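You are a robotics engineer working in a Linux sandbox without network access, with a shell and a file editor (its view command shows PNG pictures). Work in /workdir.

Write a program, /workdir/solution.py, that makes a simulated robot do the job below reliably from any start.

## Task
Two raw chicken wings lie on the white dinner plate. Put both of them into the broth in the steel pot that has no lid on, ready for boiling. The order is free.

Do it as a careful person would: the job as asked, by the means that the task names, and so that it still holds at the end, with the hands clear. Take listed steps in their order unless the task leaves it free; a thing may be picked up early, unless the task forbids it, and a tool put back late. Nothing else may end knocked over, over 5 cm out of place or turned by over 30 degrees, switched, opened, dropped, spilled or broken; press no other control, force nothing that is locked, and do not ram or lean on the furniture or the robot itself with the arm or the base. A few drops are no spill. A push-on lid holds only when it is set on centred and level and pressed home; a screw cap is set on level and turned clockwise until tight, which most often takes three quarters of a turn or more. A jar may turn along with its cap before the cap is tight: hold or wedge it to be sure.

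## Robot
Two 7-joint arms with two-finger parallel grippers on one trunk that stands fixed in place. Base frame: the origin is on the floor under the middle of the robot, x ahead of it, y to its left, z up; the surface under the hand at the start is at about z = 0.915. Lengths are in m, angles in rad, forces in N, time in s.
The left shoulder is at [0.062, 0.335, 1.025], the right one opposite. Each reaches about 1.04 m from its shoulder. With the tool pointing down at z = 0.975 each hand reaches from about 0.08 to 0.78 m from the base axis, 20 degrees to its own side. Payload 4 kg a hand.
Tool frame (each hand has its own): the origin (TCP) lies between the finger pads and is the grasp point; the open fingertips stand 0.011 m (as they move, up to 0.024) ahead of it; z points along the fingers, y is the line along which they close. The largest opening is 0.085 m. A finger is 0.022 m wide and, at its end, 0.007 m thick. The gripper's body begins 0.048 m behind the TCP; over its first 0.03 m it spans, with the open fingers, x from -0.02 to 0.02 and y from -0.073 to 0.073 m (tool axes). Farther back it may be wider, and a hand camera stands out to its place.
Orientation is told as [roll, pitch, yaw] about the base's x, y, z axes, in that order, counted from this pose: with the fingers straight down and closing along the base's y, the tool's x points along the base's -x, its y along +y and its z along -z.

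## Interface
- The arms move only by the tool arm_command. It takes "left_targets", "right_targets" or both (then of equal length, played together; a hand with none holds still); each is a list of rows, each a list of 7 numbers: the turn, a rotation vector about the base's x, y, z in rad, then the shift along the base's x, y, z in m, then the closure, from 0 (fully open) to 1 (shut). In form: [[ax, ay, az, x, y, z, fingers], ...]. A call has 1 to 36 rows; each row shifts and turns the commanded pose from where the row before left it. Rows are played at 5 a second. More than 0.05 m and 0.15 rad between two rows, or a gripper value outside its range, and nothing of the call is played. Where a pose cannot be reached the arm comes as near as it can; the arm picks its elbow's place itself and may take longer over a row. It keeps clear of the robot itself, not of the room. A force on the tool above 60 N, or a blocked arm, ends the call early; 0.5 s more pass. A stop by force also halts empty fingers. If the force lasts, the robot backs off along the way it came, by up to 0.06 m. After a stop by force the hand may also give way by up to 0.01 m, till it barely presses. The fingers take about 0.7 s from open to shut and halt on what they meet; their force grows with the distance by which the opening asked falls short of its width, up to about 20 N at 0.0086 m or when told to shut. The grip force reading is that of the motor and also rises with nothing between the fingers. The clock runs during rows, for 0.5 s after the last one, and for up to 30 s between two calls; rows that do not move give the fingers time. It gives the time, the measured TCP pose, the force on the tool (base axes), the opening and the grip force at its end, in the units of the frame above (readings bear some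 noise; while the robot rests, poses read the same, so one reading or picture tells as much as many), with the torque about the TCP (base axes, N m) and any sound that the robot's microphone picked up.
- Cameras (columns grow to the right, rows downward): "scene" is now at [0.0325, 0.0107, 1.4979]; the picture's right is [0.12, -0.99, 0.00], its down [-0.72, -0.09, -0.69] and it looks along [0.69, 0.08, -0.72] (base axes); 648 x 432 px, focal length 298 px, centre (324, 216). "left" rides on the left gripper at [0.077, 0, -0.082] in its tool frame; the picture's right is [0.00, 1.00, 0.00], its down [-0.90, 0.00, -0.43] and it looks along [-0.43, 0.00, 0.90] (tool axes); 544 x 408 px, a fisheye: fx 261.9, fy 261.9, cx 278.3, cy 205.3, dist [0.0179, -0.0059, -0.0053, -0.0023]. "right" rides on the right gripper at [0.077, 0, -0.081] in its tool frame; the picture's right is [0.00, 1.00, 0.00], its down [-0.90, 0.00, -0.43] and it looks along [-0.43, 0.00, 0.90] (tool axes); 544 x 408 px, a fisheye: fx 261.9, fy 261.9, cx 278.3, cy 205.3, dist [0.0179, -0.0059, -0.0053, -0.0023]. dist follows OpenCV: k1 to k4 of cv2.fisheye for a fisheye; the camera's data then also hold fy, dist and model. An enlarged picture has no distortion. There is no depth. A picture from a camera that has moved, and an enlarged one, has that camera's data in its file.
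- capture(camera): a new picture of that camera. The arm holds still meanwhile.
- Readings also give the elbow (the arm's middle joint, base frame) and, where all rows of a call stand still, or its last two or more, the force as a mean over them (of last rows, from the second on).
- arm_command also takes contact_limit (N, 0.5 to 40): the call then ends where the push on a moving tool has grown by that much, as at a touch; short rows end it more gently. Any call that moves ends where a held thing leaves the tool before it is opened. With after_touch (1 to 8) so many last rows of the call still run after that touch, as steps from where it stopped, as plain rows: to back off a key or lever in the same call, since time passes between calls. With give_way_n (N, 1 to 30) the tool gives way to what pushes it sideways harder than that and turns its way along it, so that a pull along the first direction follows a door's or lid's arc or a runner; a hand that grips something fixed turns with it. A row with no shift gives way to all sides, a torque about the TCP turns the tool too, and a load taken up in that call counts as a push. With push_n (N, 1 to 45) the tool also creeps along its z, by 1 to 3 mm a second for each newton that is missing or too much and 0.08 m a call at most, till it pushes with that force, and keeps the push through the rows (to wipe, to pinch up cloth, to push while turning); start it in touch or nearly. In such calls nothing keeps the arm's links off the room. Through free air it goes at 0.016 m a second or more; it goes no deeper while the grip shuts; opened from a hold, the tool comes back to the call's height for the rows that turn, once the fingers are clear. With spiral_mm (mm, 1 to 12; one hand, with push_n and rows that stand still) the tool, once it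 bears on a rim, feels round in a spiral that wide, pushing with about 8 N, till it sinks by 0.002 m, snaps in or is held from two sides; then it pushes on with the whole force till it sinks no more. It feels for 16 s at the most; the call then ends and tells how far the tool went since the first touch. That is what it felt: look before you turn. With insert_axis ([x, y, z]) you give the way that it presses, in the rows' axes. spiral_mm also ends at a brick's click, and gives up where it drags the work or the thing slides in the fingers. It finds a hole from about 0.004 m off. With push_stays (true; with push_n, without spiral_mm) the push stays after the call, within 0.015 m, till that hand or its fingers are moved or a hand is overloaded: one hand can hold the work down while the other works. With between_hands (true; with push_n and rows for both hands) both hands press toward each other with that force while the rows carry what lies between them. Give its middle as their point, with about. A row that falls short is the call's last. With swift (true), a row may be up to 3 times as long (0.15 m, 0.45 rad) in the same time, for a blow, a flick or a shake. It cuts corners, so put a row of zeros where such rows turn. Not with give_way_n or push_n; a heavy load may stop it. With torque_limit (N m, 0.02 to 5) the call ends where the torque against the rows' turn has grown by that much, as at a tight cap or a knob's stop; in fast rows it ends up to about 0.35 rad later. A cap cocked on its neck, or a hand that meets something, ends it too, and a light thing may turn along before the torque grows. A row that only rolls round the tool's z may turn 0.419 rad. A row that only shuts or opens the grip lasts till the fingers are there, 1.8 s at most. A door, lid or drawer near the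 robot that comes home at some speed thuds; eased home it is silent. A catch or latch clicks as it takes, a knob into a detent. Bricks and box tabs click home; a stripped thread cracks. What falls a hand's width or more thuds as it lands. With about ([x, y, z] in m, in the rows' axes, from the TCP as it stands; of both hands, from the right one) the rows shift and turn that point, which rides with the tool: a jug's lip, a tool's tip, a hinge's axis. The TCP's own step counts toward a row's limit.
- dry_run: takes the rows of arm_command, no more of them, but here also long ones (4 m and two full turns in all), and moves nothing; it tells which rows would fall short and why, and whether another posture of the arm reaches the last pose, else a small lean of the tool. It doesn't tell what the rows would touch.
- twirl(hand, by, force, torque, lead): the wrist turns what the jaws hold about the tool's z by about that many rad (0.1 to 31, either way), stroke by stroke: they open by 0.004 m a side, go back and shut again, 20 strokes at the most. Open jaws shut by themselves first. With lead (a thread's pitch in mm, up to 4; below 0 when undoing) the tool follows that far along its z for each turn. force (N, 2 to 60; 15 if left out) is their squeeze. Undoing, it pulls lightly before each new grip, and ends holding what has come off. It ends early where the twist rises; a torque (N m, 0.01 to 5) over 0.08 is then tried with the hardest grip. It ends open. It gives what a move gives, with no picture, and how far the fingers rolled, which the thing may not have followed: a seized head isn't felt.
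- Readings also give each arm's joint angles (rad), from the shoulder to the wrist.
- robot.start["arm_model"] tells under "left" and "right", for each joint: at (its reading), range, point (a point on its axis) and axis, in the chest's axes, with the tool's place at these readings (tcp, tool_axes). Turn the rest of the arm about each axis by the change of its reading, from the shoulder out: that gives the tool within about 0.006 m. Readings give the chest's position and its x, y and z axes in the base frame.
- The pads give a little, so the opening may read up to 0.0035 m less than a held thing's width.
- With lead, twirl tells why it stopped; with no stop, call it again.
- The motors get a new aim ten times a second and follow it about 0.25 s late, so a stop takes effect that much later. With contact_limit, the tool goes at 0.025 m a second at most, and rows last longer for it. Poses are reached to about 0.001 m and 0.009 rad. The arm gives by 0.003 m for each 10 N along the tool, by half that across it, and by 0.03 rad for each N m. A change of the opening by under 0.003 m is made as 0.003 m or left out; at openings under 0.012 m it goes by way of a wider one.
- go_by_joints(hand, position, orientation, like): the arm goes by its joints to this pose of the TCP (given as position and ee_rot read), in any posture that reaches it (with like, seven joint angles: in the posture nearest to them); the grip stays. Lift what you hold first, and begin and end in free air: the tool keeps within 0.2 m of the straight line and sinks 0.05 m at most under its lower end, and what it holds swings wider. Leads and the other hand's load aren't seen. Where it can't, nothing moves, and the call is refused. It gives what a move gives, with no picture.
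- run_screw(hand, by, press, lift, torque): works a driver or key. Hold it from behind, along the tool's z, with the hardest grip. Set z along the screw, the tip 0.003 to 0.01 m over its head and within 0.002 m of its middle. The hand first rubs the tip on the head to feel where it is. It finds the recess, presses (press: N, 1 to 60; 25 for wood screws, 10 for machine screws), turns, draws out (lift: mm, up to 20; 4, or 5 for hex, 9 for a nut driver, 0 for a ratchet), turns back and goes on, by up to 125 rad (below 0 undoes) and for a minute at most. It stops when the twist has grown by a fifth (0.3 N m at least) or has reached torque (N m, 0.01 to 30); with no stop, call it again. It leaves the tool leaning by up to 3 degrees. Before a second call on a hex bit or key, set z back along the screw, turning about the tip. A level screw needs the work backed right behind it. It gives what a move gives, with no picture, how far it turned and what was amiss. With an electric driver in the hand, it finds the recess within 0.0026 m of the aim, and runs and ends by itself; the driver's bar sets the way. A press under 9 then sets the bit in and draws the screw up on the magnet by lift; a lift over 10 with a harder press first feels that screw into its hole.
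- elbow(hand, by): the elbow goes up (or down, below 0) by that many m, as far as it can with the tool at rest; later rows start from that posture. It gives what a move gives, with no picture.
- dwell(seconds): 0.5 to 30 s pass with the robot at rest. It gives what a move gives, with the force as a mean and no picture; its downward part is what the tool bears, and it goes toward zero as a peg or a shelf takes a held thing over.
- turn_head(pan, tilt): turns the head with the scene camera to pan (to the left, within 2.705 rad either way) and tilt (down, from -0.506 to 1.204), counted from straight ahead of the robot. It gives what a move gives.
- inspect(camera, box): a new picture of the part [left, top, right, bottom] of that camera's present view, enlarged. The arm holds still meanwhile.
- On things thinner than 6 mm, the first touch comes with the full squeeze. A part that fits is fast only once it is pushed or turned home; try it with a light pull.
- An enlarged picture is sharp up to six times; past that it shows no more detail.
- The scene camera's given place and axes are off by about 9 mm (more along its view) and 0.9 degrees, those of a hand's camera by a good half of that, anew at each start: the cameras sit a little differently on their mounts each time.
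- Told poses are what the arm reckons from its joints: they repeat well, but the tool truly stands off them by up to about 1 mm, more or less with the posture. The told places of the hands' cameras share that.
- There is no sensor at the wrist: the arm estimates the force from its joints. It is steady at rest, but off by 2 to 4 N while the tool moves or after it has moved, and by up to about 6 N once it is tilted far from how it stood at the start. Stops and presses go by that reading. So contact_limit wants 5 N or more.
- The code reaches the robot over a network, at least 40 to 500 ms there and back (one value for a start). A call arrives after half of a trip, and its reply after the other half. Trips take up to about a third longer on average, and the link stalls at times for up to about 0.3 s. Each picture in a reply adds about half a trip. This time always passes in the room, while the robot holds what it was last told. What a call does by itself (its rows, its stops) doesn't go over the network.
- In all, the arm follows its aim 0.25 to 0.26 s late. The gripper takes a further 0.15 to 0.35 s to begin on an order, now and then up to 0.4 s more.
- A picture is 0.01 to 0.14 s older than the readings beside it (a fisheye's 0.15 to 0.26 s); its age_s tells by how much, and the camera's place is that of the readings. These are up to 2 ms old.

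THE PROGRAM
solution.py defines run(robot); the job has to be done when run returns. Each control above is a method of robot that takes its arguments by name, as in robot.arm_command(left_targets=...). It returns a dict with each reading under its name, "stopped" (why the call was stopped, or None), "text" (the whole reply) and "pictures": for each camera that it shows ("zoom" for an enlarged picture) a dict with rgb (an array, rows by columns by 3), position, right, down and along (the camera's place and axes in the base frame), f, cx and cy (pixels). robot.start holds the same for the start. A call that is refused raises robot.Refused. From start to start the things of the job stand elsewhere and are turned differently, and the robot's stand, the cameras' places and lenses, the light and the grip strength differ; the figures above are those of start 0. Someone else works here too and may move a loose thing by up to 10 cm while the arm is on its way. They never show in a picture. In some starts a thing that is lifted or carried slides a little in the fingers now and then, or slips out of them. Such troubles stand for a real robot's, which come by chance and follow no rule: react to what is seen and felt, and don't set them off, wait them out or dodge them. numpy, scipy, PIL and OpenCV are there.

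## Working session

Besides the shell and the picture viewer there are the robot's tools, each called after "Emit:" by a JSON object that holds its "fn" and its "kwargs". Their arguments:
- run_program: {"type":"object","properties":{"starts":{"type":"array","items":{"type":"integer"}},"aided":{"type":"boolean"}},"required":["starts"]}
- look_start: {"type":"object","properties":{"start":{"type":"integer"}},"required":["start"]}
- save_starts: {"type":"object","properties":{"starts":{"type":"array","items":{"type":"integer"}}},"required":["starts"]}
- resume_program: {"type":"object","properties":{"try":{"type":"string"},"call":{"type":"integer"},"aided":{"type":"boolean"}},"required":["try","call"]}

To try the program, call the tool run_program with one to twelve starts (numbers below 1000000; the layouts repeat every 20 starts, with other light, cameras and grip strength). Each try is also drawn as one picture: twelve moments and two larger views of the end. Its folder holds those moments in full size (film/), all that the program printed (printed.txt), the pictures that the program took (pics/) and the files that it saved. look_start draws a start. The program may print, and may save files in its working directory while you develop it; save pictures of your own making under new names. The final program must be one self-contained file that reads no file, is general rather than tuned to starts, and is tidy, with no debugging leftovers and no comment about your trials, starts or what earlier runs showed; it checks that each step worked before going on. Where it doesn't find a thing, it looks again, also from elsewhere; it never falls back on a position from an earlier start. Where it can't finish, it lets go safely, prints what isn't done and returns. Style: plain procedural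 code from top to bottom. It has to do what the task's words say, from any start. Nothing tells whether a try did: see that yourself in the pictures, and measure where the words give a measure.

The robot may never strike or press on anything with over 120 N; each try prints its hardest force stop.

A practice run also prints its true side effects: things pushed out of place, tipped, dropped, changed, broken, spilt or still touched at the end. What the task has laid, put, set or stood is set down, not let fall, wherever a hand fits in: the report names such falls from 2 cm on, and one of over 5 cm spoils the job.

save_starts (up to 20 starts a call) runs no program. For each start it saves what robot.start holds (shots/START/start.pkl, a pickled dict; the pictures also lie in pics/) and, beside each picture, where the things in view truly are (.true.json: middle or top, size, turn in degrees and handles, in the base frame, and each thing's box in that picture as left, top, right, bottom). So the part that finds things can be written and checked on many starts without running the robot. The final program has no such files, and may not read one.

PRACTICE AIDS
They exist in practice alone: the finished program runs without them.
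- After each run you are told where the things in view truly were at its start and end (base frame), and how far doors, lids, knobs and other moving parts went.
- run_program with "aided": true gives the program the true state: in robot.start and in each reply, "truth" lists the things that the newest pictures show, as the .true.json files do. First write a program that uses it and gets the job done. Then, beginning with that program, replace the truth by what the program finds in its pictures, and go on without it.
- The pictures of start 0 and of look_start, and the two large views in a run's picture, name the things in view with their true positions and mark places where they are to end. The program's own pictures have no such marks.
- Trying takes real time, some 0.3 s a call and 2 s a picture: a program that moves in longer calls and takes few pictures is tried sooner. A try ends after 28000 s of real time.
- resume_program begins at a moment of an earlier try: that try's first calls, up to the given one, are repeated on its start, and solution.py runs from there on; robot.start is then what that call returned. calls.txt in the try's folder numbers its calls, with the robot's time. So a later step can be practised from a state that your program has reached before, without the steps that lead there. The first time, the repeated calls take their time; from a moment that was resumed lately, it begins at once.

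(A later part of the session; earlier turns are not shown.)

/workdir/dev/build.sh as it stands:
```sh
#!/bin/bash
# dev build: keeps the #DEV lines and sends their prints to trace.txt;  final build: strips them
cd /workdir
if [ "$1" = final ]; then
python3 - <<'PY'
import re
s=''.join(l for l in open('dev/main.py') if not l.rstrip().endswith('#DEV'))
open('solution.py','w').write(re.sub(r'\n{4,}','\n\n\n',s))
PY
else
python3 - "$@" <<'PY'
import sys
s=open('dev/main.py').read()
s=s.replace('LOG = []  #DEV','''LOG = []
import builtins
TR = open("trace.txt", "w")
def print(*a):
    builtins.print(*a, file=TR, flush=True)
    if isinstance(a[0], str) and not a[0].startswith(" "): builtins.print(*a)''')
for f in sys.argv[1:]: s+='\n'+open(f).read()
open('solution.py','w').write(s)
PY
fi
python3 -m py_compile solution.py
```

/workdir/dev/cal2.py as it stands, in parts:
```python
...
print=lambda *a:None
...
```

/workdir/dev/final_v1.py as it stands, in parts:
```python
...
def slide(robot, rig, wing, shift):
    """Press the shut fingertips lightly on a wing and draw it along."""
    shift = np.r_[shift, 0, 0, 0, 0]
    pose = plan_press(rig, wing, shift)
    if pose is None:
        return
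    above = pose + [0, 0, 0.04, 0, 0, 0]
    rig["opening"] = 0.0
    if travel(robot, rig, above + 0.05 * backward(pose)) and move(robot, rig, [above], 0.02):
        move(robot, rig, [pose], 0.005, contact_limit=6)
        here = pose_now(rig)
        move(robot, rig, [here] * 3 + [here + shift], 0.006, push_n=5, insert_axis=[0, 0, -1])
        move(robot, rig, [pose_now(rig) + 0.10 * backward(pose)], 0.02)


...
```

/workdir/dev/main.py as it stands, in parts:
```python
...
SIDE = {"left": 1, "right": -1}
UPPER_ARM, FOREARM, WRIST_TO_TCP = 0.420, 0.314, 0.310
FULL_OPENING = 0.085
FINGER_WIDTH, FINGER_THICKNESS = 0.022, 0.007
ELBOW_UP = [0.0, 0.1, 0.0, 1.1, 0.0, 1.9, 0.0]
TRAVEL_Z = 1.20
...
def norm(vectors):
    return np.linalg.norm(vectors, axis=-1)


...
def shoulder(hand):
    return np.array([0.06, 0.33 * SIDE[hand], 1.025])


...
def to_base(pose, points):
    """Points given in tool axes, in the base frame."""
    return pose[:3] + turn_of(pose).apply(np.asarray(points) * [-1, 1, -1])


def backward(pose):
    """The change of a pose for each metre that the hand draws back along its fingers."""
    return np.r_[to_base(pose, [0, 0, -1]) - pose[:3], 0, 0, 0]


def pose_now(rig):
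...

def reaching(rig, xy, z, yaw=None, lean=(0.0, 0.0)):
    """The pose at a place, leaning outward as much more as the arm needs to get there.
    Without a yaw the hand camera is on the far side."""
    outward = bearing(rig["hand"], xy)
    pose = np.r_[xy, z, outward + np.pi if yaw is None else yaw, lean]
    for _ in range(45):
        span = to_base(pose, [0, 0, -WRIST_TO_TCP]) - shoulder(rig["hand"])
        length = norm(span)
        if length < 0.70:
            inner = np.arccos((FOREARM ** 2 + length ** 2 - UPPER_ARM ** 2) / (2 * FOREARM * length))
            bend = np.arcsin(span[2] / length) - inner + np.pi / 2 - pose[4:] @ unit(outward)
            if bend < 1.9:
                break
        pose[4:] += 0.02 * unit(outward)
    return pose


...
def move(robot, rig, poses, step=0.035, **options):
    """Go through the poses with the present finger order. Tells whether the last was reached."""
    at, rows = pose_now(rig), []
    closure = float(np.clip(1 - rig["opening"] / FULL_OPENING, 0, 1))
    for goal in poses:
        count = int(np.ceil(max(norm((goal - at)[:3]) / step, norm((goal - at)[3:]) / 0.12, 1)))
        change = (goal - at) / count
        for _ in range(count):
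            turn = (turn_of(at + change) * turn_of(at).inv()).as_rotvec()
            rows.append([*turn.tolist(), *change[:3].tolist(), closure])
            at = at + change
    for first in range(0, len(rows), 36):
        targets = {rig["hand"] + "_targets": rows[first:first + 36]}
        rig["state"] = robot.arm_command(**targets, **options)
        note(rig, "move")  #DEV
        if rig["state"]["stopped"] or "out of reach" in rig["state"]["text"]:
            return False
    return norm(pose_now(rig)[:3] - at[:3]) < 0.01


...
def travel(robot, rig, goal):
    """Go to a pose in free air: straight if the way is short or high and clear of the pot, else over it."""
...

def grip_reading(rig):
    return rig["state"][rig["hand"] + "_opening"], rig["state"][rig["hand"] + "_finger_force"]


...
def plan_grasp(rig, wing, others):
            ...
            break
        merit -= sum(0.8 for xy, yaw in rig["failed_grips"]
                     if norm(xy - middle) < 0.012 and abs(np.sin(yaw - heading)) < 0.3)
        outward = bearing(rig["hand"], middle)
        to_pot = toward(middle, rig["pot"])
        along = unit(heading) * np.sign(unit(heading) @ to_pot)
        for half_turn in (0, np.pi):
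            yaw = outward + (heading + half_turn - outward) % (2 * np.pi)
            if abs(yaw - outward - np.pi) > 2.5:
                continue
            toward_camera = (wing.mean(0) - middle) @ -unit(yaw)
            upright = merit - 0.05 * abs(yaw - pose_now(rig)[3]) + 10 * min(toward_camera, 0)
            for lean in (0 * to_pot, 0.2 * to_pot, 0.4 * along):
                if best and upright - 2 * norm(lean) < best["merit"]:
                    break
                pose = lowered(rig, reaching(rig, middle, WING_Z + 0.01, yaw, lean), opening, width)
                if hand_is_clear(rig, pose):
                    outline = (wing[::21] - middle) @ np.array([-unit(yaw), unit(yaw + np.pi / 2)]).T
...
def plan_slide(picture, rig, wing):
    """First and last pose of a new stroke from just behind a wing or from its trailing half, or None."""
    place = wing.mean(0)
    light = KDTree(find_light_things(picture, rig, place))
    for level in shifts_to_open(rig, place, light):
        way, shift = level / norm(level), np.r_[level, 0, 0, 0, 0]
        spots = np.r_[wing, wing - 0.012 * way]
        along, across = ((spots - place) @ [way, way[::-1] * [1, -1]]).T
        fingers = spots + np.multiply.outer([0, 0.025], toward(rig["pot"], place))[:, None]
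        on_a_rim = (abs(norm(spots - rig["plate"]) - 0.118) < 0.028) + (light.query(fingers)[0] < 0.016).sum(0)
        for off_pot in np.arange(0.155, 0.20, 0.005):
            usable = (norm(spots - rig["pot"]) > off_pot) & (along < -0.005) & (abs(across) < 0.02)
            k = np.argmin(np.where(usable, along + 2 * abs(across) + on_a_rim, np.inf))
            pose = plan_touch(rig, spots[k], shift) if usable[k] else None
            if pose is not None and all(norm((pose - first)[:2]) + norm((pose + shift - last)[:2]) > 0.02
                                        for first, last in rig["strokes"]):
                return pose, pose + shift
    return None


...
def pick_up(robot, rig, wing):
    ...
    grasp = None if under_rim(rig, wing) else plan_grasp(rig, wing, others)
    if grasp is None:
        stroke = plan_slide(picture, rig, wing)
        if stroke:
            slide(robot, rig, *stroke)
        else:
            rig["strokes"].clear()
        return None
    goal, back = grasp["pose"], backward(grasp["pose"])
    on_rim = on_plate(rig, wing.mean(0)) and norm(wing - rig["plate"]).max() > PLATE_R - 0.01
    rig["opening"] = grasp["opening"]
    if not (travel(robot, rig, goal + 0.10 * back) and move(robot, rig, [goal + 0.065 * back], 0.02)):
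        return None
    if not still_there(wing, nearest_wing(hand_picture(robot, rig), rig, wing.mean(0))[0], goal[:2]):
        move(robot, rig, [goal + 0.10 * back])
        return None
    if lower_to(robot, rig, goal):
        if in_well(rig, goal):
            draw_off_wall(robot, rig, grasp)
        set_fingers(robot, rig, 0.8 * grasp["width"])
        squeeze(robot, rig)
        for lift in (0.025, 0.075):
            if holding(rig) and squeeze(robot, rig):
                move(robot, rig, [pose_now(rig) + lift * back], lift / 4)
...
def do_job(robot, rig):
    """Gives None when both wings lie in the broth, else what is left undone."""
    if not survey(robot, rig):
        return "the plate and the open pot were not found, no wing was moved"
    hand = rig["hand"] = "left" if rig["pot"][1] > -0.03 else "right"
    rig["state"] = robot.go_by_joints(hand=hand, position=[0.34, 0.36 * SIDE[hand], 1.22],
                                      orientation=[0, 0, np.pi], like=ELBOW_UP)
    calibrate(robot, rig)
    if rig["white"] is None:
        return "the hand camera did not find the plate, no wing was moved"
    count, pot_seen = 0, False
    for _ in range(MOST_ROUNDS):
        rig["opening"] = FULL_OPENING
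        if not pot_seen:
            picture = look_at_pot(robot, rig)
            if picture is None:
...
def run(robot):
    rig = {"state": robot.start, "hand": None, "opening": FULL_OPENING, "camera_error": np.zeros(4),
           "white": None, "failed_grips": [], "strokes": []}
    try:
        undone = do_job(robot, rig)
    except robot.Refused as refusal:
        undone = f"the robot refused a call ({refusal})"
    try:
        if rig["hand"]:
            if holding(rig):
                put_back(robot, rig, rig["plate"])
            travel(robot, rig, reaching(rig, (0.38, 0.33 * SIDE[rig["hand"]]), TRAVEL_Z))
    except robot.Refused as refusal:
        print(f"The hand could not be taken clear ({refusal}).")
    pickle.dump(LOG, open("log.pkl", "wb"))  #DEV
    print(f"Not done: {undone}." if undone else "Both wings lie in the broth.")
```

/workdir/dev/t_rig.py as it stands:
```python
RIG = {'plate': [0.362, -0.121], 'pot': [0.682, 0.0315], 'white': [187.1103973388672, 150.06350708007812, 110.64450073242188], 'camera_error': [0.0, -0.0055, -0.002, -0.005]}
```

```bash
cd /workdir && for d in 011_start31 020_start101 020_start105 022_start101 029_start102 031_start104 033_start105 034_start107; do echo == $d; grep -n "out of reach" runs/$d/trace.txt | head -3 | cut -c1-260; done; sed -n 125,175p runs/034_start106/trace.txt | cut -c1-200
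```

```text
== 011_start31
162:220.5 move [ 0.491 -0.064  1.068  4.62   0.233  0.525] [-0.3, -0.4, 2.1] 0.069 0.0691 0.1  [('left hand out of reach, approached as far as the arm can', 'row 12 (row 12: joint 6 at its end (1 is at the shoulder); short by 0.021 m and 0.087 rad)')]
180:251.6 move [ 0.491 -0.057  1.041  4.626  0.178  0.568] [-0.1, 0.7, 0.3] 0.068 0.0683 0.1  [('left hand out of reach, approached as far as the arm can', 'row 5 (row 5: joint 6 at its end (1 is at the shoulder); short by 0.007 m and 0.0 rad)')]
== 020_start101
81:108.0 move [ 0.735 -0.279  1.093  2.289  0.615 -0.556] [1.3, 0.9, -1.7] 0.085 0.0846 0.0  [('left hand out of reach, approached as far as the arm can', 'row 8 (row 8: joint 4 at its end (1 is at the shoulder); short by 0.023 m and 0.017 rad)')]
87:110.7 move [ 0.735 -0.28   1.091  2.292  0.618 -0.557] [0.5, 0.3, -1.5] 0.065 0.0647 0.1  [('left hand out of reach, approached as far as the arm can', 'row 1 (row 1: joint 4 at its end (1 is at the shoulder); short by 0.02 m and 0.105 rad)')]
100:124.5 move [ 0.737 -0.281  1.094  2.286  0.623 -0.564] [0.2, 1.1, -1.8] 0.085 0.0846 0.1  [('left hand out of reach, approached as far as the arm can', 'row 8 (row 8: joint 4 at its end (1 is at the shoulder); short by 0.024 m and 0.017 rad)')]
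== 020_start105
84:123.3 move [ 0.439  0.138  0.957  2.709  0.879 -0.193] [1.6, 1.6, 0.9] 0.0 0.0 31.4  [('left hand out of reach, approached as far as the arm can', 'row 14 (row 14: joint 4 at its end (1 is at the shoulder); short by 0.002 m and 0.0 rad)')]
85:127.7 move [ 0.417  0.14   0.976  2.708  0.871 -0.197] [0.9, 0.9, 0.6] 0.0 0.0 31.6  [('left hand out of reach, approached as far as the arm can', 'row 2 (row 2: joint 4 at its end (1 is at the shoulder); short by 0.01 m and 0.0 rad)')]
96:143.8 move [ 0.429  0.145  0.956  2.683  0.894 -0.12 ] [0.5, 0.6, -0.5] 0.0 0.0 28.0  [('left hand out of reach, approached as far as the arm can', 'row 17 (row 17: joint 4 at its end (1 is at the shoulder); short by 0.005 m and 0.0 rad)')]
== 022_start101
123:171.0 move [ 0.496 -0.208  0.963  1.584  0.236  0.181] [-0.8, 0.1, -2.2] 0.0 0.0 25.0  [('left hand out of reach, approached as far as the arm can', 'row 2 (row 2: joint 4 at its end (1 is at the shoulder); short by 0.011 m and 0.0 rad)')]
152:216.8 move [ 0.505 -0.193  0.952  0.793  0.295  0.275] [1.2, 1.6, -0.6] 0.0 0.0 26.3  [('left hand out of reach, approached as far as the arm can', 'row 1 (row 1: joint 4 at its end (1 is at the shoulder); short by 0.005 m and 0.0 rad)')]
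== 029_start102
29:132.2 move [ 0.462  0.17   0.958  2.719  0.878 -0.194] [-1.5, 0.1, -1.0] 0.0 0.0 18.4  [('left hand out of reach, approached as far as the arm can', 'row 15 (row 15: joint 4 at its end (1 is at the shoulder); short by 0.001 m and 0.0 rad)')]
30:133.5 move [ 0.455  0.17   0.965  2.715  0.87  -0.195] [-1.2, 0.2, -0.8] 0.0 0.0 18.6  [('left hand out of reach, approached as far as the arm can', 'row 1 (row 1: joint 4 at its end (1 is at the shoulder); short by 0.01 m and 0.0 rad)')]
== 031_start104
64:216.6 move [ 0.464  0.134  0.939  2.647  0.855 -0.283] [-2.4, -1.7, 8.6] 0.0 0.0 31.2  [('left hand out of reach, approached as far as the arm can', 'row 15 (row 15: joint 4 at its end (1 is at the shoulder); short by 0.003 m and 0.0 rad)')]
65:218.5 move [ 0.453  0.137  0.949  2.652  0.849 -0.284] [-2.0, 0.5, 3.6] 0.0 0.0 33.2  [('left hand out of reach, approached as far as the arm can', 'row 2 (row 2: joint 4 at its end (1 is at the shoulder); short by 0.017 m and 0.0 rad)')]
== 033_start105
152:236.8 move [ 0.471  0.17   0.956  2.734  0.86  -0.268] [1.1, -0.2, 5.0] 0.0 0.0 31.5  [('left hand out of reach, approached as far as the arm can', 'row 12 (row 12: joint 4 at its end (1 is at the shoulder); short by 0.0 m and 0.0 rad)')]
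153:238.8 move [ 0.466  0.172  0.961  2.739  0.858 -0.266] [-0.1, 1.3, 1.8] 0.0 0.0 31.4  [('left hand out of reach, approached as far as the arm can', 'row 1 (row 1: joint 4 at its end (1 is at the shoulder); short by 0.009 m and 0.0 rad)')]
== 034_start107
216:334.3 move [ 0.459  0.16   0.964  2.656  0.851 -0.275] [-3.5, -0.2, 0.2] 0.0 0.0 33.0  [('left hand out of reach, approached as far as the arm can', 'row 2 (row 2: joint 4 at its end (1 is at the shoulder); short by 0.018 m and 0.0 rad)')]
232:354.9 move [ 0.481  0.157  0.938  2.675  0.84  -0.345] [-1.7, -3.0, 7.1] 0.0 0.0 30.5  [('left hand out of reach, approached as far as the arm can', 'row 16 (row 16: joint 4 at its end (1 is at the shoulder); short by 0.004 m and 0.0 rad)')]
233:355.8 move [ 0.475  0.162  0.941  2.673  0.824 -0.335] [-4.6, -0.5, 0.2] 0.0 0.0 30.9  [('left hand out of reach, approached as far as the arm can', 'row 1 (row 1: joint 4 at its end (1 is at the shoulder); short by 0.009 m and 0.0 rad)')]
   plate ring 0.91 [ 0.362 -0.022] [214. 171. 136.]
   blob [0.505 0.19 ] 49 True True True [-0.18, 0.29, 0.27]
   grasp 5.74 [ 0.474  0.208  0.943  4.887  0.069 -0.394] 0.027 0.0385
   slide [ 0.504  0.163  0.939  2.789  0.885 -0.163] [-0.04   0.069]
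177.2 move [ 0.466  0.17   1.01   2.787  0.878 -0.157] [-0.1, 2.9, -0.8] 0.0 0.0 22.1  
178.5 move [ 0.504  0.163  0.979  2.79   0.888 -0.164] [-1.5, -1.1, -1.0] 0.0 0.0 22.2  
180.6 move [ 0.504  0.163  0.957  2.789  0.896 -0.171] [-1.6, 0.4, 1.9] 0.0 0.0 19.9 stopped in row 7 (left hand): the force on the tool changed by as much as was asked; the commanded pose now li 
183.5 move [ 0.483  0.199  0.955  2.789  0.898 -0.172] [0.3, 1.3, 5.2] 0.0 0.0 20.1  [('left hand out of reach, approached as far as the arm can', 'row 11 (row 11: joint 4 at its end (1 is at the shou
185.0 move [ 0.476  0.201  0.959  2.79   0.885 -0.162] [-1.8, 1.8, 1.2] 0.0 0.0 20.1  [('left hand out of reach, approached as far as the arm can', 'row 1 (row 1: joint 4 at its end (1 is at the shoul
189.5 move [ 0.336  0.008  1.15   2.283  0.003 -0.   ] [-2.1, -0.2, -0.3] 0.085 0.0852 0.1  
   plate ring 0.92 [ 0.362 -0.02 ] [202. 161. 128.]
191.4 move [ 0.487  0.076  1.201  2.602  0.029 -0.02 ] [-0.6, -1.1, -0.5] 0.085 0.0852 0.0  
   blob [0.304 0.208] 48 False True True [-0.52, 0.15, 0.14]
   blob [0.492 0.229] 48 True True True [-0.24, 0.28, 0.27]
   blob [ 0.607 -0.097] 39 False True False [0.01, 0.26, 0.08]
194.5 move [ 0.394  0.281  1.099  2.991  0.312 -0.17 ] [-0.3, -0.6, 1.1] 0.085 0.0852 0.0  
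   plate ring 0.96 [ 0.362 -0.02 ] [183. 148. 121.]
   blob [0.489 0.234] 47 True True True [-0.25, 0.3, 0.29]
   grasp 7.14 [0.472 0.271 0.94  1.047 0.    0.   ] 0.024 0.038
199.1 move [ 0.472  0.271  1.04   1.051  0.005 -0.002] [-1.7, -1.3, -0.6] 0.038 0.0384 0.0  
200.4 move [ 0.472  0.27   1.004  1.042  0.003 -0.002] [-1.1, -0.6, -1.8] 0.038 0.0384 0.1  
   blob [0.319 0.273] 22 False True True [-0.5, 0.15, 0.15]
   blob [0.336 0.39 ] 76 False True True [-1.08, 0.2, 0.24]
   blob [0.488 0.229] 46 True True True [-0.14, 0.29, 0.27]
203.9 move [ 0.472  0.272  0.941  1.051  0.001 -0.003] [0.4, -1.8, -0.3] 0.038 0.0384 0.1  
205.1 fingers [ 0.472  0.272  0.942  1.051  0.001 -0.003] [0.0, -2.3, -0.6] 0.0192 0.0196 0.1  
206.5 fingers [ 0.472  0.272  0.942  1.051  0.001 -0.003] [0.0, -2.3, -0.5] 0.0076 0.0072 0.1  
207.9 fingers [ 0.472  0.272  0.942  1.051  0.001 -0.003] [0.0, -2.4, -0.6] 0.038 0.038 0.0  
209.5 move [ 0.472  0.271  1.041  1.051 -0.005  0.006] [-1.1, -3.0, 0.6] 0.038 0.038 0.1  
213.7 move [0.336 0.011 1.149 2.278 0.001 0.003] [-0.5, -0.8, 0.4] 0.085 0.0852 0.1  
   plate ring 0.88 [ 0.362 -0.02 ] [209. 168. 135.]
215.6 move [ 0.487  0.076  1.2    2.602  0.033 -0.022] [-0.2, -1.5, 0.0] 0.085 0.0852 0.0  
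   blob [0.301 0.208] 39 False True True [-0.54, 0.16, 0.15]
   blob [0.491 0.228] 47 True True True [-0.26, 0.29, 0.28]
   blob [ 0.603 -0.111] 52 False True False [-0.05, 0.28, 0.08]
218.7 move [ 0.392  0.278  1.101  2.994  0.316 -0.159] [-1.3, 1.7, -0.3] 0.085 0.0852 0.0  
   plate ring 0.95 [ 0.362 -0.02 ] [205. 167. 136.]
   blob [0.489 0.233] 49 True True True [-0.17, 0.31, 0.29]
   grasp 6.45 [0.47  0.268 0.94  1.222 0.    0.   ] 0.024 0.037
   slide [ 0.491  0.19   0.945  0.428  0.477 -0.149] [-0.021  0.077]
224.8 move [ 0.468  0.198  1.028  0.424  0.476 -0.15 ] [-0.2, 0.6, 0.6] 0.0 0.0 21.6  
226.1 move [ 0.491  0.189  0.984  0.434  0.481 -0.146] [-0.9, 1.7, -0.4] 0.0 0.0 22.2  
228.5 move [ 0.49   0.191  0.945  0.426  0.482 -0.149] [-0.6, 0.5, 0.6] 0.0 0.0 21.9  
232.3 move [ 0.47   0.267  0.946  0.427  0.474 -0.148] [-1.6, 0.9, 0.2] 0.0 0.0 22.3  
234.4 move [ 0.425  0.282  1.034  0.427  0.474 -0.148] [-1.8, -0.1, -0.3] 0.0 0.0 22.2  
236.8 move [ 0.41   0.235  1.199  0.744  0.38  -0.147] [-1.1, 0.1, -0.8] 0.085 0.0852 0.0  [('left hand out of reach, approached as far as the arm can', 'row 9 (row 9: joint 3, 5 at its end (1 is at t
   plate ring 0.35 [ 0.364 -0.02 ] [183. 150. 123.]
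   plate ring 0.21 [0.616 0.122] [23. 15.  8.]
238.0 move [ 0.405  0.221  1.2    0.851  0.347 -0.157] [-1.5, 0.4, 1.5] 0.085 0.0852 0.0  [('left hand out of reach, approached as far as the arm can', 'row 2 (row 2: joint 3, 5 at its end (1 is at th
   plate ring 0.39 [ 0.364 -0.02 ] [184. 152. 127.]
   plate ring 0.22 [0.614 0.124] [25. 16.  8.]
```

```bash
cd /workdir && cp dev/main.py dev/main_v4.py && cat dev/res.sh && cat dev/t_drop.py && ls dev/t_res* 2>/dev/null && cat dev/t_res*.py; grep -n " 23[3-9]\.\| 24[0-2]\." runs/034_start106/calls.txt; grep -n " 14[0-9]\.\| 15[0-6]\." runs/034_start103/calls.txt
```

```text
#!/bin/bash
cd /workdir
python3 - $1 <<'PY'
import pickle,sys,numpy as np
r=pickle.load(open(f'runs/{sys.argv[1]}/log.pkl','rb'))[8][1]
open('dev/t_rig.py','w').write('RIG = '+repr({k:np.round(r[k],4).tolist() for k in ('plate','pot','white','camera_error')})+'\n')
PY
dev/build.sh dev/t_rig.py dev/t_resume.py
import os
_rng = np.random.default_rng(int.from_bytes(os.urandom(4), "little"))
_look, _todo = look_at_pot, {"n": 0}
def look_at_pot(robot, rig):
    if holding(rig) and _todo.get("last") != len(rig["in_pot"]) > -1 and _todo["n"] < 2 and (_todo["n"] == 0 or len(rig["in_pot"])):
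        _todo["n"] += 1
        t = _rng.uniform(0.2, 0.58)
        here = pose_now(rig)
        outward = unit(bearing(rig["hand"], rig["pot"]))
        goal = reaching(rig, rig["pot"] - 0.035 * outward, TRAVEL_Z, lean=0.35 * outward)
        top = reaching(rig, here[:2], TRAVEL_Z, here[3])
        move(robot, rig, [top, top + t * (goal - top)])
        print("TEST drop at", round(t, 2), pose_now(rig)[:3].round(3))
        o = rig["opening"]
        set_fingers(robot, rig, 0.08)
        set_fingers(robot, rig, o)
        return None
    return _look(robot, rig)
dev/t_resume.py
def run(robot):
    R = RIG
    rig = {"state": robot.dwell(seconds=0.5), "hand": "left", "opening": FULL_OPENING, "failed_grips": [], "strokes": [], **{k: np.array(v) for k, v in R.items()}}
    for k in range(6):
        rig["opening"] = FULL_OPENING
        wings = wings_at_plate(robot, rig) or wings_on_the_way(robot, rig)
        if not wings: print("no wing"); break
        if pick_up(robot, rig, next_wing(rig, wings)): print("picked"); break
    pickle.dump(LOG, open("log.pkl", "wb"))
125:125 234.4 s arm_command
126:126 236.8 s arm_command
127:127 236.9 s capture
128:128 238.0 s arm_command
129:129 238.1 s capture
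130:130 240.0 s arm_command
131:131 240.1 s capture
65:65 141.9 s arm_command
66:66 146.4 s arm_command
67:67 146.8 s capture
68:68 150.1 s arm_command
69:69 150.4 s capture
70:70 155.2 s arm_command
71:71 156.7 s arm_command
```

```bash
cd /workdir && python3 - <<'E'
p='dev/main.py'
s=open(p).read()
def rep(a,b):
    global s
    assert s.count(a)==1,(a,s.count(a))
    s=s.replace(a,b)
rep('''UPPER_ARM, FOREARM, WRIST_TO_TCP = 0.420, 0.314, 0.310
''','''UPPER_ARM, FOREARM, WRIST_TO_TCP = 0.420, 0.314, 0.310
LEAST_SPAN, MOST_SPAN = 0.255, 0.700
''')
rep('''def reaching(rig, xy, z, yaw=None, lean=(0.0, 0.0)):''','''def arm_span(rig, pose):
    """The vector from the shoulder to the wrist."""
    return to_base(pose, [0, 0, -WRIST_TO_TCP]) - shoulder(rig["hand"])


def reaching(rig, xy, z, yaw=None, lean=(0.0, 0.0)):''')
rep('''        span = to_base(pose, [0, 0, -WRIST_TO_TCP]) - shoulder(rig["hand"])
        length = norm(span)
        if length < 0.70:''','''        span = arm_span(rig, pose)
        length = norm(span)
        if length < MOST_SPAN:''')
rep('''        if rig["state"]["stopped"] or "out of reach" in rig["state"]["text"]:
            return False
''','''        if "out of reach" in rig["state"]["text"]:
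            rig["at_joint_end"] = True
            return False
        if rig["state"]["stopped"]:
            return False
''')
rep('''def grip_reading(rig):''','''def withdraw(robot, rig):
    """Take the working hand up and to its own side."""
    travel(robot, rig, reaching(rig, (0.36, 0.35 * SIDE[rig["hand"]]), TRAVEL_Z + 0.02))


def unwind(robot, rig):
    """From beside the body, go by the joints into the posture in which the wrist turns freely both ways."""
    hand = rig["hand"]
    rig["state"] = robot.go_by_joints(hand=hand, position=[0.34, 0.36 * SIDE[hand], TRAVEL_Z + 0.02],
                                      orientation=[0, 0, np.pi], like=ELBOW_UP)
    rig["at_joint_end"] = False


def grip_reading(rig):''')
rep('''            if pose is not None and all(norm((pose - first)[:2]) + norm((pose + shift - last)[:2]) > 0.02
                                        for first, last in rig["strokes"]):
                return pose, pose + shift
''','''            if pose is None:
                continue
            ends = [pose + share * shift for share in (1, 0.8, 0.6, 0.45, 0.3)]
            end = next((end for end in ends if norm(arm_span(rig, end)) > LEAST_SPAN), None)
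            if end is not None and all(norm((pose - first)[:2]) + norm((end - last)[:2]) > 0.02
                                       for first, last in rig["strokes"]):
                return pose, end
''')
rep('''    hand = rig["hand"] = "left" if rig["pot"][1] > -0.03 else "right"
    rig["state"] = robot.go_by_joints(hand=hand, position=[0.34, 0.36 * SIDE[hand], 1.22],
                                      orientation=[0, 0, np.pi], like=ELBOW_UP)
''','''    rig["hand"] = "left" if rig["pot"][1] > -0.03 else "right"
    unwind(robot, rig)
''')
rep('''        rig["opening"] = FULL_OPENING
        if not pot_seen:
''','''        if rig["at_joint_end"]:
            withdraw(robot, rig)
            if pose_now(rig)[2] > TRAVEL_Z - 0.02:
                unwind(robot, rig)
        rig["opening"] = FULL_OPENING
        if not pot_seen:
''')
rep('''           "white": None, "failed_grips": [], "strokes": []}''','''           "white": None, "at_joint_end": False, "failed_grips": [], "strokes": []}''')
rep('''            travel(robot, rig, reaching(rig, (0.38, 0.33 * SIDE[rig["hand"]]), TRAVEL_Z))
''','''            withdraw(robot, rig)
''')
open(p,'w').write(s)
E
cat > dev/t_resume.py <<'E'
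_n = {"s": 0, "u": 0}
_survey, _unwind = survey, unwind
def survey(robot, rig):
    _n["s"] += 1
    if _n["s"] > 1: return _survey(robot, rig)
    rig["state"] = robot.dwell(seconds=0.5)
    rig.update({k: np.array(v) for k, v in RIG.items()})
    return True
def unwind(robot, rig):
    _n["u"] += 1
    if _n["u"] > 1:
        print(" joints before", rig["state"]["left_joint angles"]); _unwind(robot, rig); print(" joints after", rig["state"]["left_joint angles"])
def calibrate(robot, rig):
    pass
E
dev/res.sh 034_start106
```

```text
(no output)
```

Emit:
{"fn": "resume_program", "kwargs": {"try": "034_start106", "call": 125}}

```text
start 106: the program ran to its end; ended at 258 s after 13 calls; force stops 0; side effects: none; picture: runs/035_start106/film.png
truly, at the start (base frame, m): chicken wing middle [0.414, -0.02, 0.938]; stock pot middle [0.68, 0.133, 1.003], turned -90.0 degrees; chicken wing middle [0.317, -0.022, 0.936]; foam meat tray middle [0.623, -0.181, 0.938], turned -97.0 degrees; soaked meat pad middle [0.622, -0.183, 0.922], its own corners [[0.566, -0.041, 0.921], [0.529, -0.297, 0.921], [0.669, -0.32, 0.928], [0.708, -0.068, 0.925]], 100% lying open; dinner plate middle [0.36, -0.02, 0.927], turned -90.0 degrees; tongs middle [0.656, -0.545, 0.93], turned 0.0 degrees; salt canister lid middle [0.789, 0.427, 1.06], turned -28.0 degrees; top pantry drawers pan drawer middle [0.447, -0.08, 0.782], slid to 0.0 (shut 0.0, open 0.475)
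truly, at the end (base frame, m): stock pot middle [0.68, 0.133, 1.003], turned -90.0 degrees; chicken wing middle [0.512, 0.281, 0.929]; tongs middle [0.656, -0.545, 0.93], turned 0.0 degrees
truly, parts that move: top pantry drawers pan drawer slides from 0 (shut) to 475 (open) mm: 0 at the start, 0 to 0 on the way, 0 at the end; left rear knob turns from 180 (shut) to 0 (open) degrees: 180 at the start, 180 to 180 on the way, 180 at the end; left front knob turns from 180 (shut) to 0 (open) degrees: 180 at the start, 180 to 180 on the way, 180 at the end; middle pantry drawers pan drawer slides from 0 (shut) to 475 (open) mm: 0 at the start, 0 to 0 on the way, 0 at the end; timer start button slides from 0 (shut) to 4 (open) mm: -0 at the start, -0 to -0 on the way, -0 at the end
Not done: the robot refused a call (it found no way there; nothing moved).
```

```bash
cd /workdir && cut -c1-250 runs/035_start106/trace.txt; cat runs/035_start106/calls.txt | tail -15
```

```text
241.5 move [ 0.65   0.143  1.199  2.83   0.333 -0.104] [0.8, 0.8, -0.7] 0.085 0.0852 0.1  
   pot ring 0.49 [0.679 0.129] 0.2
   in pot [(array([0.684, 0.172]), 39)]
244.3 move [ 0.333  0.011  1.151  2.283  0.006 -0.001] [-1.6, -0.1, -0.7] 0.085 0.0852 0.0  
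   plate ring 0.9 [ 0.36 -0.02] [194. 156. 126.]
246.9 move [ 0.485  0.074  1.201  2.602  0.025 -0.026] [-0.8, -1.6, 0.3] 0.085 0.0852 0.0  
   blob [0.308 0.213] 70 False True True [-0.5, 0.16, 0.15]
   blob [0.518 0.276] 44 True True True [-0.17, 0.3, 0.29]
   blob [ 0.601 -0.11 ] 51 False True False [0.05, 0.28, 0.08]
251.2 move [ 0.438  0.35   1.099  3.196  0.259 -0.232] [0.5, 0.2, -1.1] 0.085 0.0852 0.0  
   plate ring 0.75 [ 0.362 -0.022] [213. 172. 138.]
   blob [0.427 0.446] 23 False True True [-1.09, 0.2, 0.21]
   blob [0.518 0.287] 50 True True True [-0.15, 0.32, 0.31]
   grasp 8.56 [ 0.519  0.259  0.942  5.411  0.257 -0.306] 0.041 0.0545
254.3 move [ 0.466  0.32   1.067  4.288  0.258 -0.267] [0.0, 1.5, 0.4] 0.0545 0.0544 0.1  [('left hand out of reach, approached as far as the arm can', 'row 10 (row 10: joint 6, 7 at its end (1 is at the shoulder); short by 0.004 m and 0.07 rad)')]
257.0 move [0.36  0.351 1.22  3.208 0.002 0.   ] [0.0, -0.4, 2.1] 0.0545 0.0544 0.1  
 joints before [-2.117, -0.492, -1.131, 1.283, 2.642, -2.028, -2.407]
257.9 move [0.36  0.35  1.219 3.21  0.    0.   ] [0.5, -0.1, 2.0] 0.0545 0.0544 0.1  
Not done: the robot refused a call (it found no way there; nothing moved).
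123 228.5 s arm_command
124 232.3 s arm_command
125 234.4 s arm_command
126 235.5 s dwell
127 241.5 s arm_command
128 241.6 s capture
129 244.3 s arm_command
130 244.4 s capture
131 246.9 s arm_command
132 247.0 s capture
133 251.2 s arm_command
134 251.2 s capture
135 254.3 s arm_command
136 257.0 s arm_command
137 257.9 s arm_command
```

```bash
cd /workdir && python3 - <<'E'
p='dev/main.py'
s=open(p).read()
def rep(a,b):
    global s
    assert s.count(a)==1,(a,s.count(a))
    s=s.replace(a,b)
rep('''        if "out of reach" in rig["state"]["text"]:
            rig["at_joint_end"] = True
            return False
        if rig["state"]["stopped"]:
            return False
''','''        if rig["state"]["stopped"] or "out of reach" in rig["state"]["text"]:
            return False
''')
i=s.index('def withdraw('); j=s.index('def grip_reading(')
s=s[:i]+s[j:]
rep('''    rig["hand"] = "left" if rig["pot"][1] > -0.03 else "right"
    unwind(robot, rig)
''','''    hand = rig["hand"] = "left" if rig["pot"][1] > -0.03 else "right"
    rig["state"] = robot.go_by_joints(hand=hand, position=[0.34, 0.36 * SIDE[hand], 1.22],
                                      orientation=[0, 0, np.pi], like=ELBOW_UP)
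''')
rep('''        if rig["at_joint_end"]:
            withdraw(robot, rig)
            if pose_now(rig)[2] > TRAVEL_Z - 0.02:
                unwind(robot, rig)
''','')
rep('''"at_joint_end": False, "failed_grips": [],''','''"failed_grips": [], "unreached_yaws": [],''')
rep('''            withdraw(robot, rig)
''','''            travel(robot, rig, reaching(rig, (0.38, 0.33 * SIDE[rig["hand"]]), TRAVEL_Z))
''')
rep('''            if abs(yaw - outward - np.pi) > 2.5:
''','''            if abs(yaw - outward - np.pi) > 2.5 or any(abs(yaw - bad) < 0.8 for bad in rig["unreached_yaws"][-2:]):
''')
rep('''    goal, back = grasp["pose"], backward(grasp["pose"])
''','''    start, goal, back = pose_now(rig), grasp["pose"], backward(grasp["pose"])
''')
rep('''move(robot, rig, [goal + 0.065 * back], 0.02)):
        return None
''','''move(robot, rig, [goal + 0.065 * back], 0.02)):
        rig["unreached_yaws"].append(goal[3])
        travel(robot, rig, start)
        return None
''')
open(p,'w').write(s)
E
cat > dev/t_resume.py <<'E'
_n = {"s": 0}
_survey, _run = survey, run
def survey(robot, rig):
    _n["s"] += 1
    if _n["s"] > 1: return _survey(robot, rig)
    rig["state"] = robot.dwell(seconds=0.5)
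    rig.update({k: np.array(v) for k, v in RIG.items()})
    return True
def calibrate(robot, rig):
    pass
class _R:
    def __init__(s, r): s.r = r
    def __getattr__(s, k): return getattr(s.r, k)
    def go_by_joints(s, **k): return s.r.dwell(seconds=0.5)
def run(robot):
    _run(_R(robot))
E
dev/res.sh 034_start106; diff dev/main_v4.py dev/main.py
```

```text
27a28
> LEAST_SPAN, MOST_SPAN = 0.255, 0.700
95a97,101
> def arm_span(rig, pose):
>     """The vector from the shoulder to the wrist."""
>     return to_base(pose, [0, 0, -WRIST_TO_TCP]) - shoulder(rig["hand"])
> 
> 
102c108
<         span = to_base(pose, [0, 0, -WRIST_TO_TCP]) - shoulder(rig["hand"])
---
>         span = arm_span(rig, pose)
104c110
<         if length < 0.70:
---
>         if length < MOST_SPAN:
450c456
<             if abs(yaw - outward - np.pi) > 2.5:
---
>             if abs(yaw - outward - np.pi) > 2.5 or any(abs(yaw - bad) < 0.8 for bad in rig["unreached_yaws"][-2:]):
506,508c512,518
<             if pose is not None and all(norm((pose - first)[:2]) + norm((pose + shift - last)[:2]) > 0.02
<                                         for first, last in rig["strokes"]):
<                 return pose, pose + shift
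---
>             if pose is None:
>                 continue
>             ends = [pose + share * shift for share in (1, 0.8, 0.6, 0.45, 0.3)]
>             end = next((end for end in ends if norm(arm_span(rig, end)) > LEAST_SPAN), None)
>             if end is not None and all(norm((pose - first)[:2]) + norm((end - last)[:2]) > 0.02
>                                        for first, last in rig["strokes"]):
>                 return pose, end
725c735
<     goal, back = grasp["pose"], backward(grasp["pose"])
---
>     start, goal, back = pose_now(rig), grasp["pose"], backward(grasp["pose"])
728a739,740
>         rig["unreached_yaws"].append(goal[3])
>         travel(robot, rig, start)
835c847
<            "white": None, "failed_grips": [], "strokes": []}
---
>            "white": None, "failed_grips": [], "unreached_yaws": [], "strokes": []}
```

Emit:
{"fn": "resume_program", "kwargs": {"try": "034_start106", "call": 125}}

```text
start 106: the program ran to its end; ended at 468 s after 154 calls; force stops 0; side effects: none; picture: runs/036_start106/film.png
truly, at the start (base frame, m): chicken wing middle [0.414, -0.02, 0.938]; stock pot middle [0.68, 0.133, 1.003], turned -90.0 degrees; chicken wing middle [0.317, -0.022, 0.936]; foam meat tray middle [0.623, -0.181, 0.938], turned -97.0 degrees; soaked meat pad middle [0.622, -0.183, 0.922], its own corners [[0.566, -0.041, 0.921], [0.529, -0.297, 0.921], [0.669, -0.32, 0.928], [0.708, -0.068, 0.925]], 100% lying open; dinner plate middle [0.36, -0.02, 0.927], turned -90.0 degrees; tongs middle [0.656, -0.545, 0.93], turned 0.0 degrees; salt canister lid middle [0.789, 0.427, 1.06], turned -28.0 degrees; top pantry drawers pan drawer middle [0.447, -0.08, 0.782], slid to 0.0 (shut 0.0, open 0.475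)
truly, at the end (base frame, m): chicken wing middle [0.688, 0.169, 0.938]; stock pot middle [0.68, 0.133, 1.003], turned -90.0 degrees; chicken wing middle [0.499, 0.376, 0.929]; salt canister lid middle [0.789, 0.427, 1.06], turned -28.0 degrees; dinner plate middle [0.36, -0.02, 0.927], turned -90.0 degrees; tongs middle [0.656, -0.545, 0.93], turned 0.0 degrees
truly, parts that move: top pantry drawers pan drawer slides from 0 (shut) to 475 (open) mm: 0 at the start, 0 to 0 on the way, 0 at the end; left rear knob turns from 180 (shut) to 0 (open) degrees: 180 at the start, 180 to 180 on the way, 180 at the end; left front knob turns from 180 (shut) to 0 (open) degrees: 180 at the start, 180 to 180 on the way, 180 at the end
Not done: only 1 of the two wings could be seen in the broth.
```

```bash
cd /workdir && cut -c1-215 runs/036_start106/trace.txt | sed -n 10,130p
```

```text
   blob [ 0.604 -0.109] 37 False True False [0.0, 0.27, 0.07]
249.4 move [ 0.418  0.204  1.201  2.803  0.003 -0.004] [0.2, -1.6, 0.6] 0.085 0.0852 0.0  
   blob [0.329 0.301] 568 True False True [-0.95, 0.28, 0.18]
   blob [0.518 0.283] 50 True True True [-0.22, 0.37, 0.3]
251.4 move [ 0.438  0.359  1.1    3.216  0.246 -0.24 ] [-1.2, 0.7, 0.2] 0.085 0.0852 0.1  
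   plate ring 0.77 [ 0.364 -0.016] [233. 201. 165.]
   blob [0.382 0.279] 50 False True False [-1.13, 0.22, 0.09]
   blob [0.383 0.409] 117 False False True [-1.05, 0.28, 0.18]
   blob [0.519 0.289] 49 True True True [-0.26, 0.38, 0.32]
   grasp 8.71 [ 0.513  0.268  0.942  5.236  0.154 -0.128] 0.044 0.056
254.3 move [ 0.468  0.32   1.069  4.236  0.206 -0.178] [0.0, -0.2, 0.4] 0.056 0.0564 0.0  [('left hand out of reach, approached as far as the arm can', 'row 9 (row 9: joint 6, 7 at its end (1 is at the shoulder); sh
256.7 move [ 0.439  0.36   1.101  3.211  0.244 -0.235] [-1.6, 2.0, 0.3] 0.056 0.0564 0.1  
260.5 move [ 0.337  0.014  1.15   2.297 -0.005 -0.002] [-0.4, 0.7, 1.1] 0.085 0.0852 0.1  
   plate ring 0.87 [ 0.362 -0.018] [249. 215. 176.]
   blob [0.267 0.119] 217 True False True [-0.86, 0.23, 0.16]
262.4 move [ 0.487  0.077  1.2    2.601  0.033 -0.017] [-2.4, -0.4, -1.5] 0.085 0.0852 0.0  
   blob [0.403 0.214] 480 True False True [-0.76, 0.23, 0.17]
   blob [ 0.608 -0.099] 26 False True False [0.02, 0.21, 0.06]
264.6 move [ 0.418  0.205  1.2    2.808  0.005 -0.002] [-0.5, -1.2, -1.1] 0.085 0.0852 0.1  
   blob [0.414 0.315] 974 True False True [-0.96, 0.24, 0.17]
267.3 move [ 0.553 -0.056  1.2    2.483  0.281 -0.211] [-1.3, 0.0, -0.8] 0.085 0.0852 0.0  
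   blob [0.408 0.137] 89 True True True [-0.9, 0.24, 0.18]
   blob [ 0.642 -0.182] 146 False False False [-0.06, 0.24, 0.06]
   blob [ 0.795 -0.224] 88 False True True [-0.21, 0.21, 0.12]
   grasp 9.54 [0.382 0.142 0.963 3.142 0.    0.   ] 0.058 0.074
270.9 move [ 0.367  0.138  1.07   3.142  0.009 -0.005] [0.0, -2.1, 0.2] 0.085 0.0852 0.1  
   plate ring 0.85 [ 0.362 -0.02 ] [254. 223. 182.]
   blob [0.334 0.226] 398 True False True [-0.92, 0.24, 0.17]
   blob [0.509 0.279] 42 True True True [-0.17, 0.36, 0.36]
274.9 move [ 0.426  0.351  1.101  3.192  0.261 -0.23 ] [-0.3, 0.6, -0.7] 0.085 0.0852 0.1  
   plate ring 0.85 [ 0.362 -0.022] [255. 228. 187.]
   blob [0.438 0.389] 412 False False True [-1.06, 0.24, 0.17]
   blob [0.517 0.287] 51 True True True [-0.13, 0.34, 0.3]
   grasp 5.98 [ 0.491  0.309  0.941  2.531  0.145 -0.138] 0.056 0.072
   slide [ 0.519  0.238  0.941  2.929  0.665 -0.444] [-0.021  0.077]
277.9 move [ 0.489  0.257  1.015  2.933  0.665 -0.442] [-1.6, 2.1, -0.1] 0.0 0.0 24.4  
279.1 move [ 0.519  0.238  0.98   2.93   0.668 -0.443] [-2.6, 1.6, -1.1] 0.0 0.0 24.0  
281.6 move [ 0.519  0.238  0.946  2.93   0.671 -0.442] [-1.7, 2.2, 1.8] 0.0 0.0 23.7 stopped in row 8 (left hand): the force on the tool changed by as much as was asked; the commanded pose now li 
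285.6 move [ 0.499  0.306  0.939  2.921  0.667 -0.465] [4.6, -9.4, 3.7] 0.0 0.0 24.3  
287.4 move [ 0.438  0.354  1.007  2.929  0.664 -0.447] [-2.4, 1.0, -2.2] 0.0 0.0 23.9  
292.2 move [ 0.336  0.009  1.15   2.278  0.001 -0.002] [1.3, 0.8, 1.8] 0.085 0.0852 0.1  
   plate ring 0.91 [ 0.36 -0.02] [254. 226. 185.]
   blob [0.26  0.106] 251 True False True [-0.84, 0.25, 0.15]
294.0 move [ 0.485  0.075  1.2    2.602  0.029 -0.02 ] [-0.3, -0.5, -0.1] 0.085 0.0852 0.1  
   blob [0.372 0.212] 361 True False True [-0.85, 0.26, 0.17]
   blob [0.523 0.178] 25 True False True [-0.61, 0.22, 0.21]
   blob [ 0.605 -0.107] 31 False True False [-0.03, 0.29, 0.06]
296.1 move [ 0.418  0.204  1.2    2.807  0.004 -0.004] [-1.4, -0.7, 0.7] 0.085 0.0852 0.1  
   blob [0.351 0.301] 698 True False True [-0.89, 0.26, 0.17]
   blob [0.668 0.383] 22 False True True [-1.15, 0.26, 0.16]
299.0 move [ 0.552 -0.055  1.2    2.477  0.282 -0.21 ] [-1.9, 1.9, -1.6] 0.085 0.0852 0.1  
   blob [0.432 0.13 ] 128 True False True [-0.9, 0.26, 0.19]
   blob [ 0.734 -0.215] 184 False False False [-0.04, 0.24, 0.09]
   blob [ 0.624 -0.122] 38 False True False [0.0, 0.21, 0.06]
301.4 move [ 0.645  0.14   1.2    2.825  0.333 -0.119] [-0.8, -0.3, -1.6] 0.085 0.0852 0.1  
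   pot ring 0.49 [0.679 0.129] 0.2
   in pot [(array([0.684, 0.176]), 32)]
304.9 move [ 0.335  0.01   1.15   2.281  0.007 -0.001] [-0.7, -0.1, -0.1] 0.085 0.0852 0.1  
   plate ring 0.91 [ 0.362 -0.02 ] [235. 203. 167.]
   blob [0.265 0.115] 211 True False True [-0.9, 0.23, 0.16]
306.8 move [ 0.486  0.075  1.2    2.602  0.027 -0.02 ] [-0.2, -1.7, 0.7] 0.085 0.0852 0.2  
   blob [0.381 0.21 ] 393 True False True [-0.81, 0.24, 0.18]
   blob [0.524 0.178] 25 True False True [-0.52, 0.19, 0.21]
   blob [ 0.606 -0.108] 35 False True False [0.04, 0.26, 0.06]
308.7 move [ 0.419  0.204  1.2    2.803  0.006 -0.004] [-1.4, -0.8, -0.2] 0.085 0.0852 0.1  
   blob [0.376 0.305] 795 True False True [-0.89, 0.24, 0.18]
   blob [0.669 0.381] 42 False True True [-1.13, 0.24, 0.17]
312.2 move [ 0.553 -0.055  1.201  2.481  0.287 -0.214] [-0.7, 0.3, -1.2] 0.085 0.0852 0.0  
   blob [0.423 0.129] 110 True False True [-0.93, 0.24, 0.2]
   blob [ 0.638 -0.184] 178 False False False [0.01, 0.24, 0.06]
   blob [ 0.794 -0.226] 94 False True True [-0.14, 0.21, 0.13]
315.4 move [ 0.646  0.138  1.2    2.823  0.331 -0.112] [0.1, 0.2, 1.0] 0.085 0.0852 0.0  
   pot ring 0.49 [0.679 0.129] 0.23
   in pot [(array([0.682, 0.176]), 32)]
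318.2 move [0.336 0.01  1.15  2.285 0.009 0.001] [-0.8, 0.0, 0.2] 0.085 0.0852 0.0  
   plate ring 0.93 [ 0.36 -0.02] [254. 222. 183.]
   blob [0.261 0.11 ] 225 True False True [-0.86, 0.23, 0.16]
320.3 move [ 0.486  0.075  1.199  2.604  0.025 -0.023] [-1.4, -0.8, -1.6] 0.085 0.0852 0.0  
   blob [0.36  0.213] 312 True False True [-0.86, 0.25, 0.18]
   blob [0.518 0.164] 18 True False True [-0.63, 0.2, 0.22]
   blob [ 0.603 -0.11 ] 38 False True False [-0.09, 0.27, 0.07]
322.3 move [ 0.418  0.204  1.201  2.796  0.005 -0.002] [0.9, -1.7, -1.1] 0.085 0.0852 0.0  
   blob [0.327 0.304] 534 True False True [-0.97, 0.25, 0.18]
   blob [0.507 0.375] 54 True True True [-0.15, 0.3, 0.25]
   grasp 8.25 [0.498 0.351 0.939 1.571 0.    0.   ] 0.053 0.0655
327.2 move [ 0.507  0.416  1.071  1.576  0.005 -0.002] [-0.6, -1.0, -0.4] 0.085 0.0852 0.0  
   blob [0.429 0.416] 661 False False True [-1.01, 0.26, 0.19]
   blob [0.662 0.421] 42 False True True [-1.15, 0.24, 0.17]
331.9 move [ 0.334  0.01   1.149  2.276 -0.006  0.   ] [-2.0, -0.6, -0.5] 0.085 0.0852 0.1  
   plate ring 0.86 [ 0.36 -0.02] [248. 214. 175.]
   blob [0.264 0.116] 217 True False True [-0.87, 0.23, 0.16]
334.6 move [ 0.484  0.074  1.2    2.604  0.036 -0.022] [0.1, 0.3, -1.2] 0.085 0.0852 0.0  
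   blob [0.381 0.208] 404 True False True [-0.81, 0.23, 0.17]
   blob [0.519 0.166] 20 True False True [-0.57, 0.2, 0.22]
   blob [ 0.605 -0.107] 31 False True False [0.03, 0.22, 0.06]
336.6 move [ 0.418  0.204  1.2    2.801  0.001 -0.003] [-0.3, -1.6, -0.8] 0.085 0.0852 0.0  
   blob [0.354 0.305] 680 True False True [-0.89, 0.24, 0.17]
   blob [0.667 0.385] 22 False True True [-1.15, 0.23, 0.16]
339.4 move [ 0.551 -0.057  1.199  2.481  0.277 -0.212] [-0.8, 0.3, -0.9] 0.085 0.0852 0.0  
   blob [0.423 0.127] 117 True False True [-0.92, 0.24, 0.19]
   blob [ 0.657 -0.219] 73 False True False [-0.01, 0.25, 0.07]
   blob [ 0.623 -0.123] 37 False True False [0.03, 0.25, 0.06]
   blob [ 0.794 -0.224] 84 False True True [-0.13, 0.21, 0.12]
341.9 move [ 0.646  0.14   1.201  2.825  0.339 -0.114] [-1.6, 1.2, -0.2] 0.085 0.0852 0.0  
   pot ring 0.48 [0.679 0.13 ] 0.22
   in pot [(array([0.682, 0.177]), 32)]
345.4 move [0.335 0.01  1.15  2.283 0.004 0.003] [0.9, 2.0, 0.4] 0.085 0.0852 0.1  
   plate ring 0.88 [ 0.362 -0.02 ] [236. 204. 168.]
   blob [0.196 0.076] 96 True True True [-0.63, 0.21, 0.14]
   blob [0.319 0.143] 123 True False True [-1.05, 0.25, 0.19]
   grasp 7.7 [0.199 0.076 0.936 1.571 0.    0.   ] 0.075 0.084
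349.0 move [ 0.196  0.116  1.069  1.564 -0.007  0.004] [0.3, -0.4, 0.1] 0.085 0.0852 0.0  
   plate ring 0.47 [ 0.362 -0.02 ] [254. 228. 192.]
   blob [0.097 0.127] 109 False False True [-0.52, 0.21, 0.13]
   blob [0.163 0.225] 26 False True True [-0.96, 0.21, 0.16]
   blob [0.287 0.183] 274 False False True [-1.05, 0.25, 0.19]
352.6 move [ 0.336  0.01   1.151  2.285  0.003 -0.   ] [-1.4, -1.5, 0.7] 0.085 0.0852 0.0  
   plate ring 0.9 [ 0.362 -0.02 ] [242. 209. 172.]
   blob [0.265 0.116] 212 True False True [-0.88, 0.23, 0.16]
355.2 move [ 0.486  0.075  1.2    2.604  0.035 -0.023] [-1.4, -1.2, -0.4] 0.085 0.0852 0.1  
   blob [0.383 0.209] 409 True False True [-0.79, 0.24, 0.17]
```

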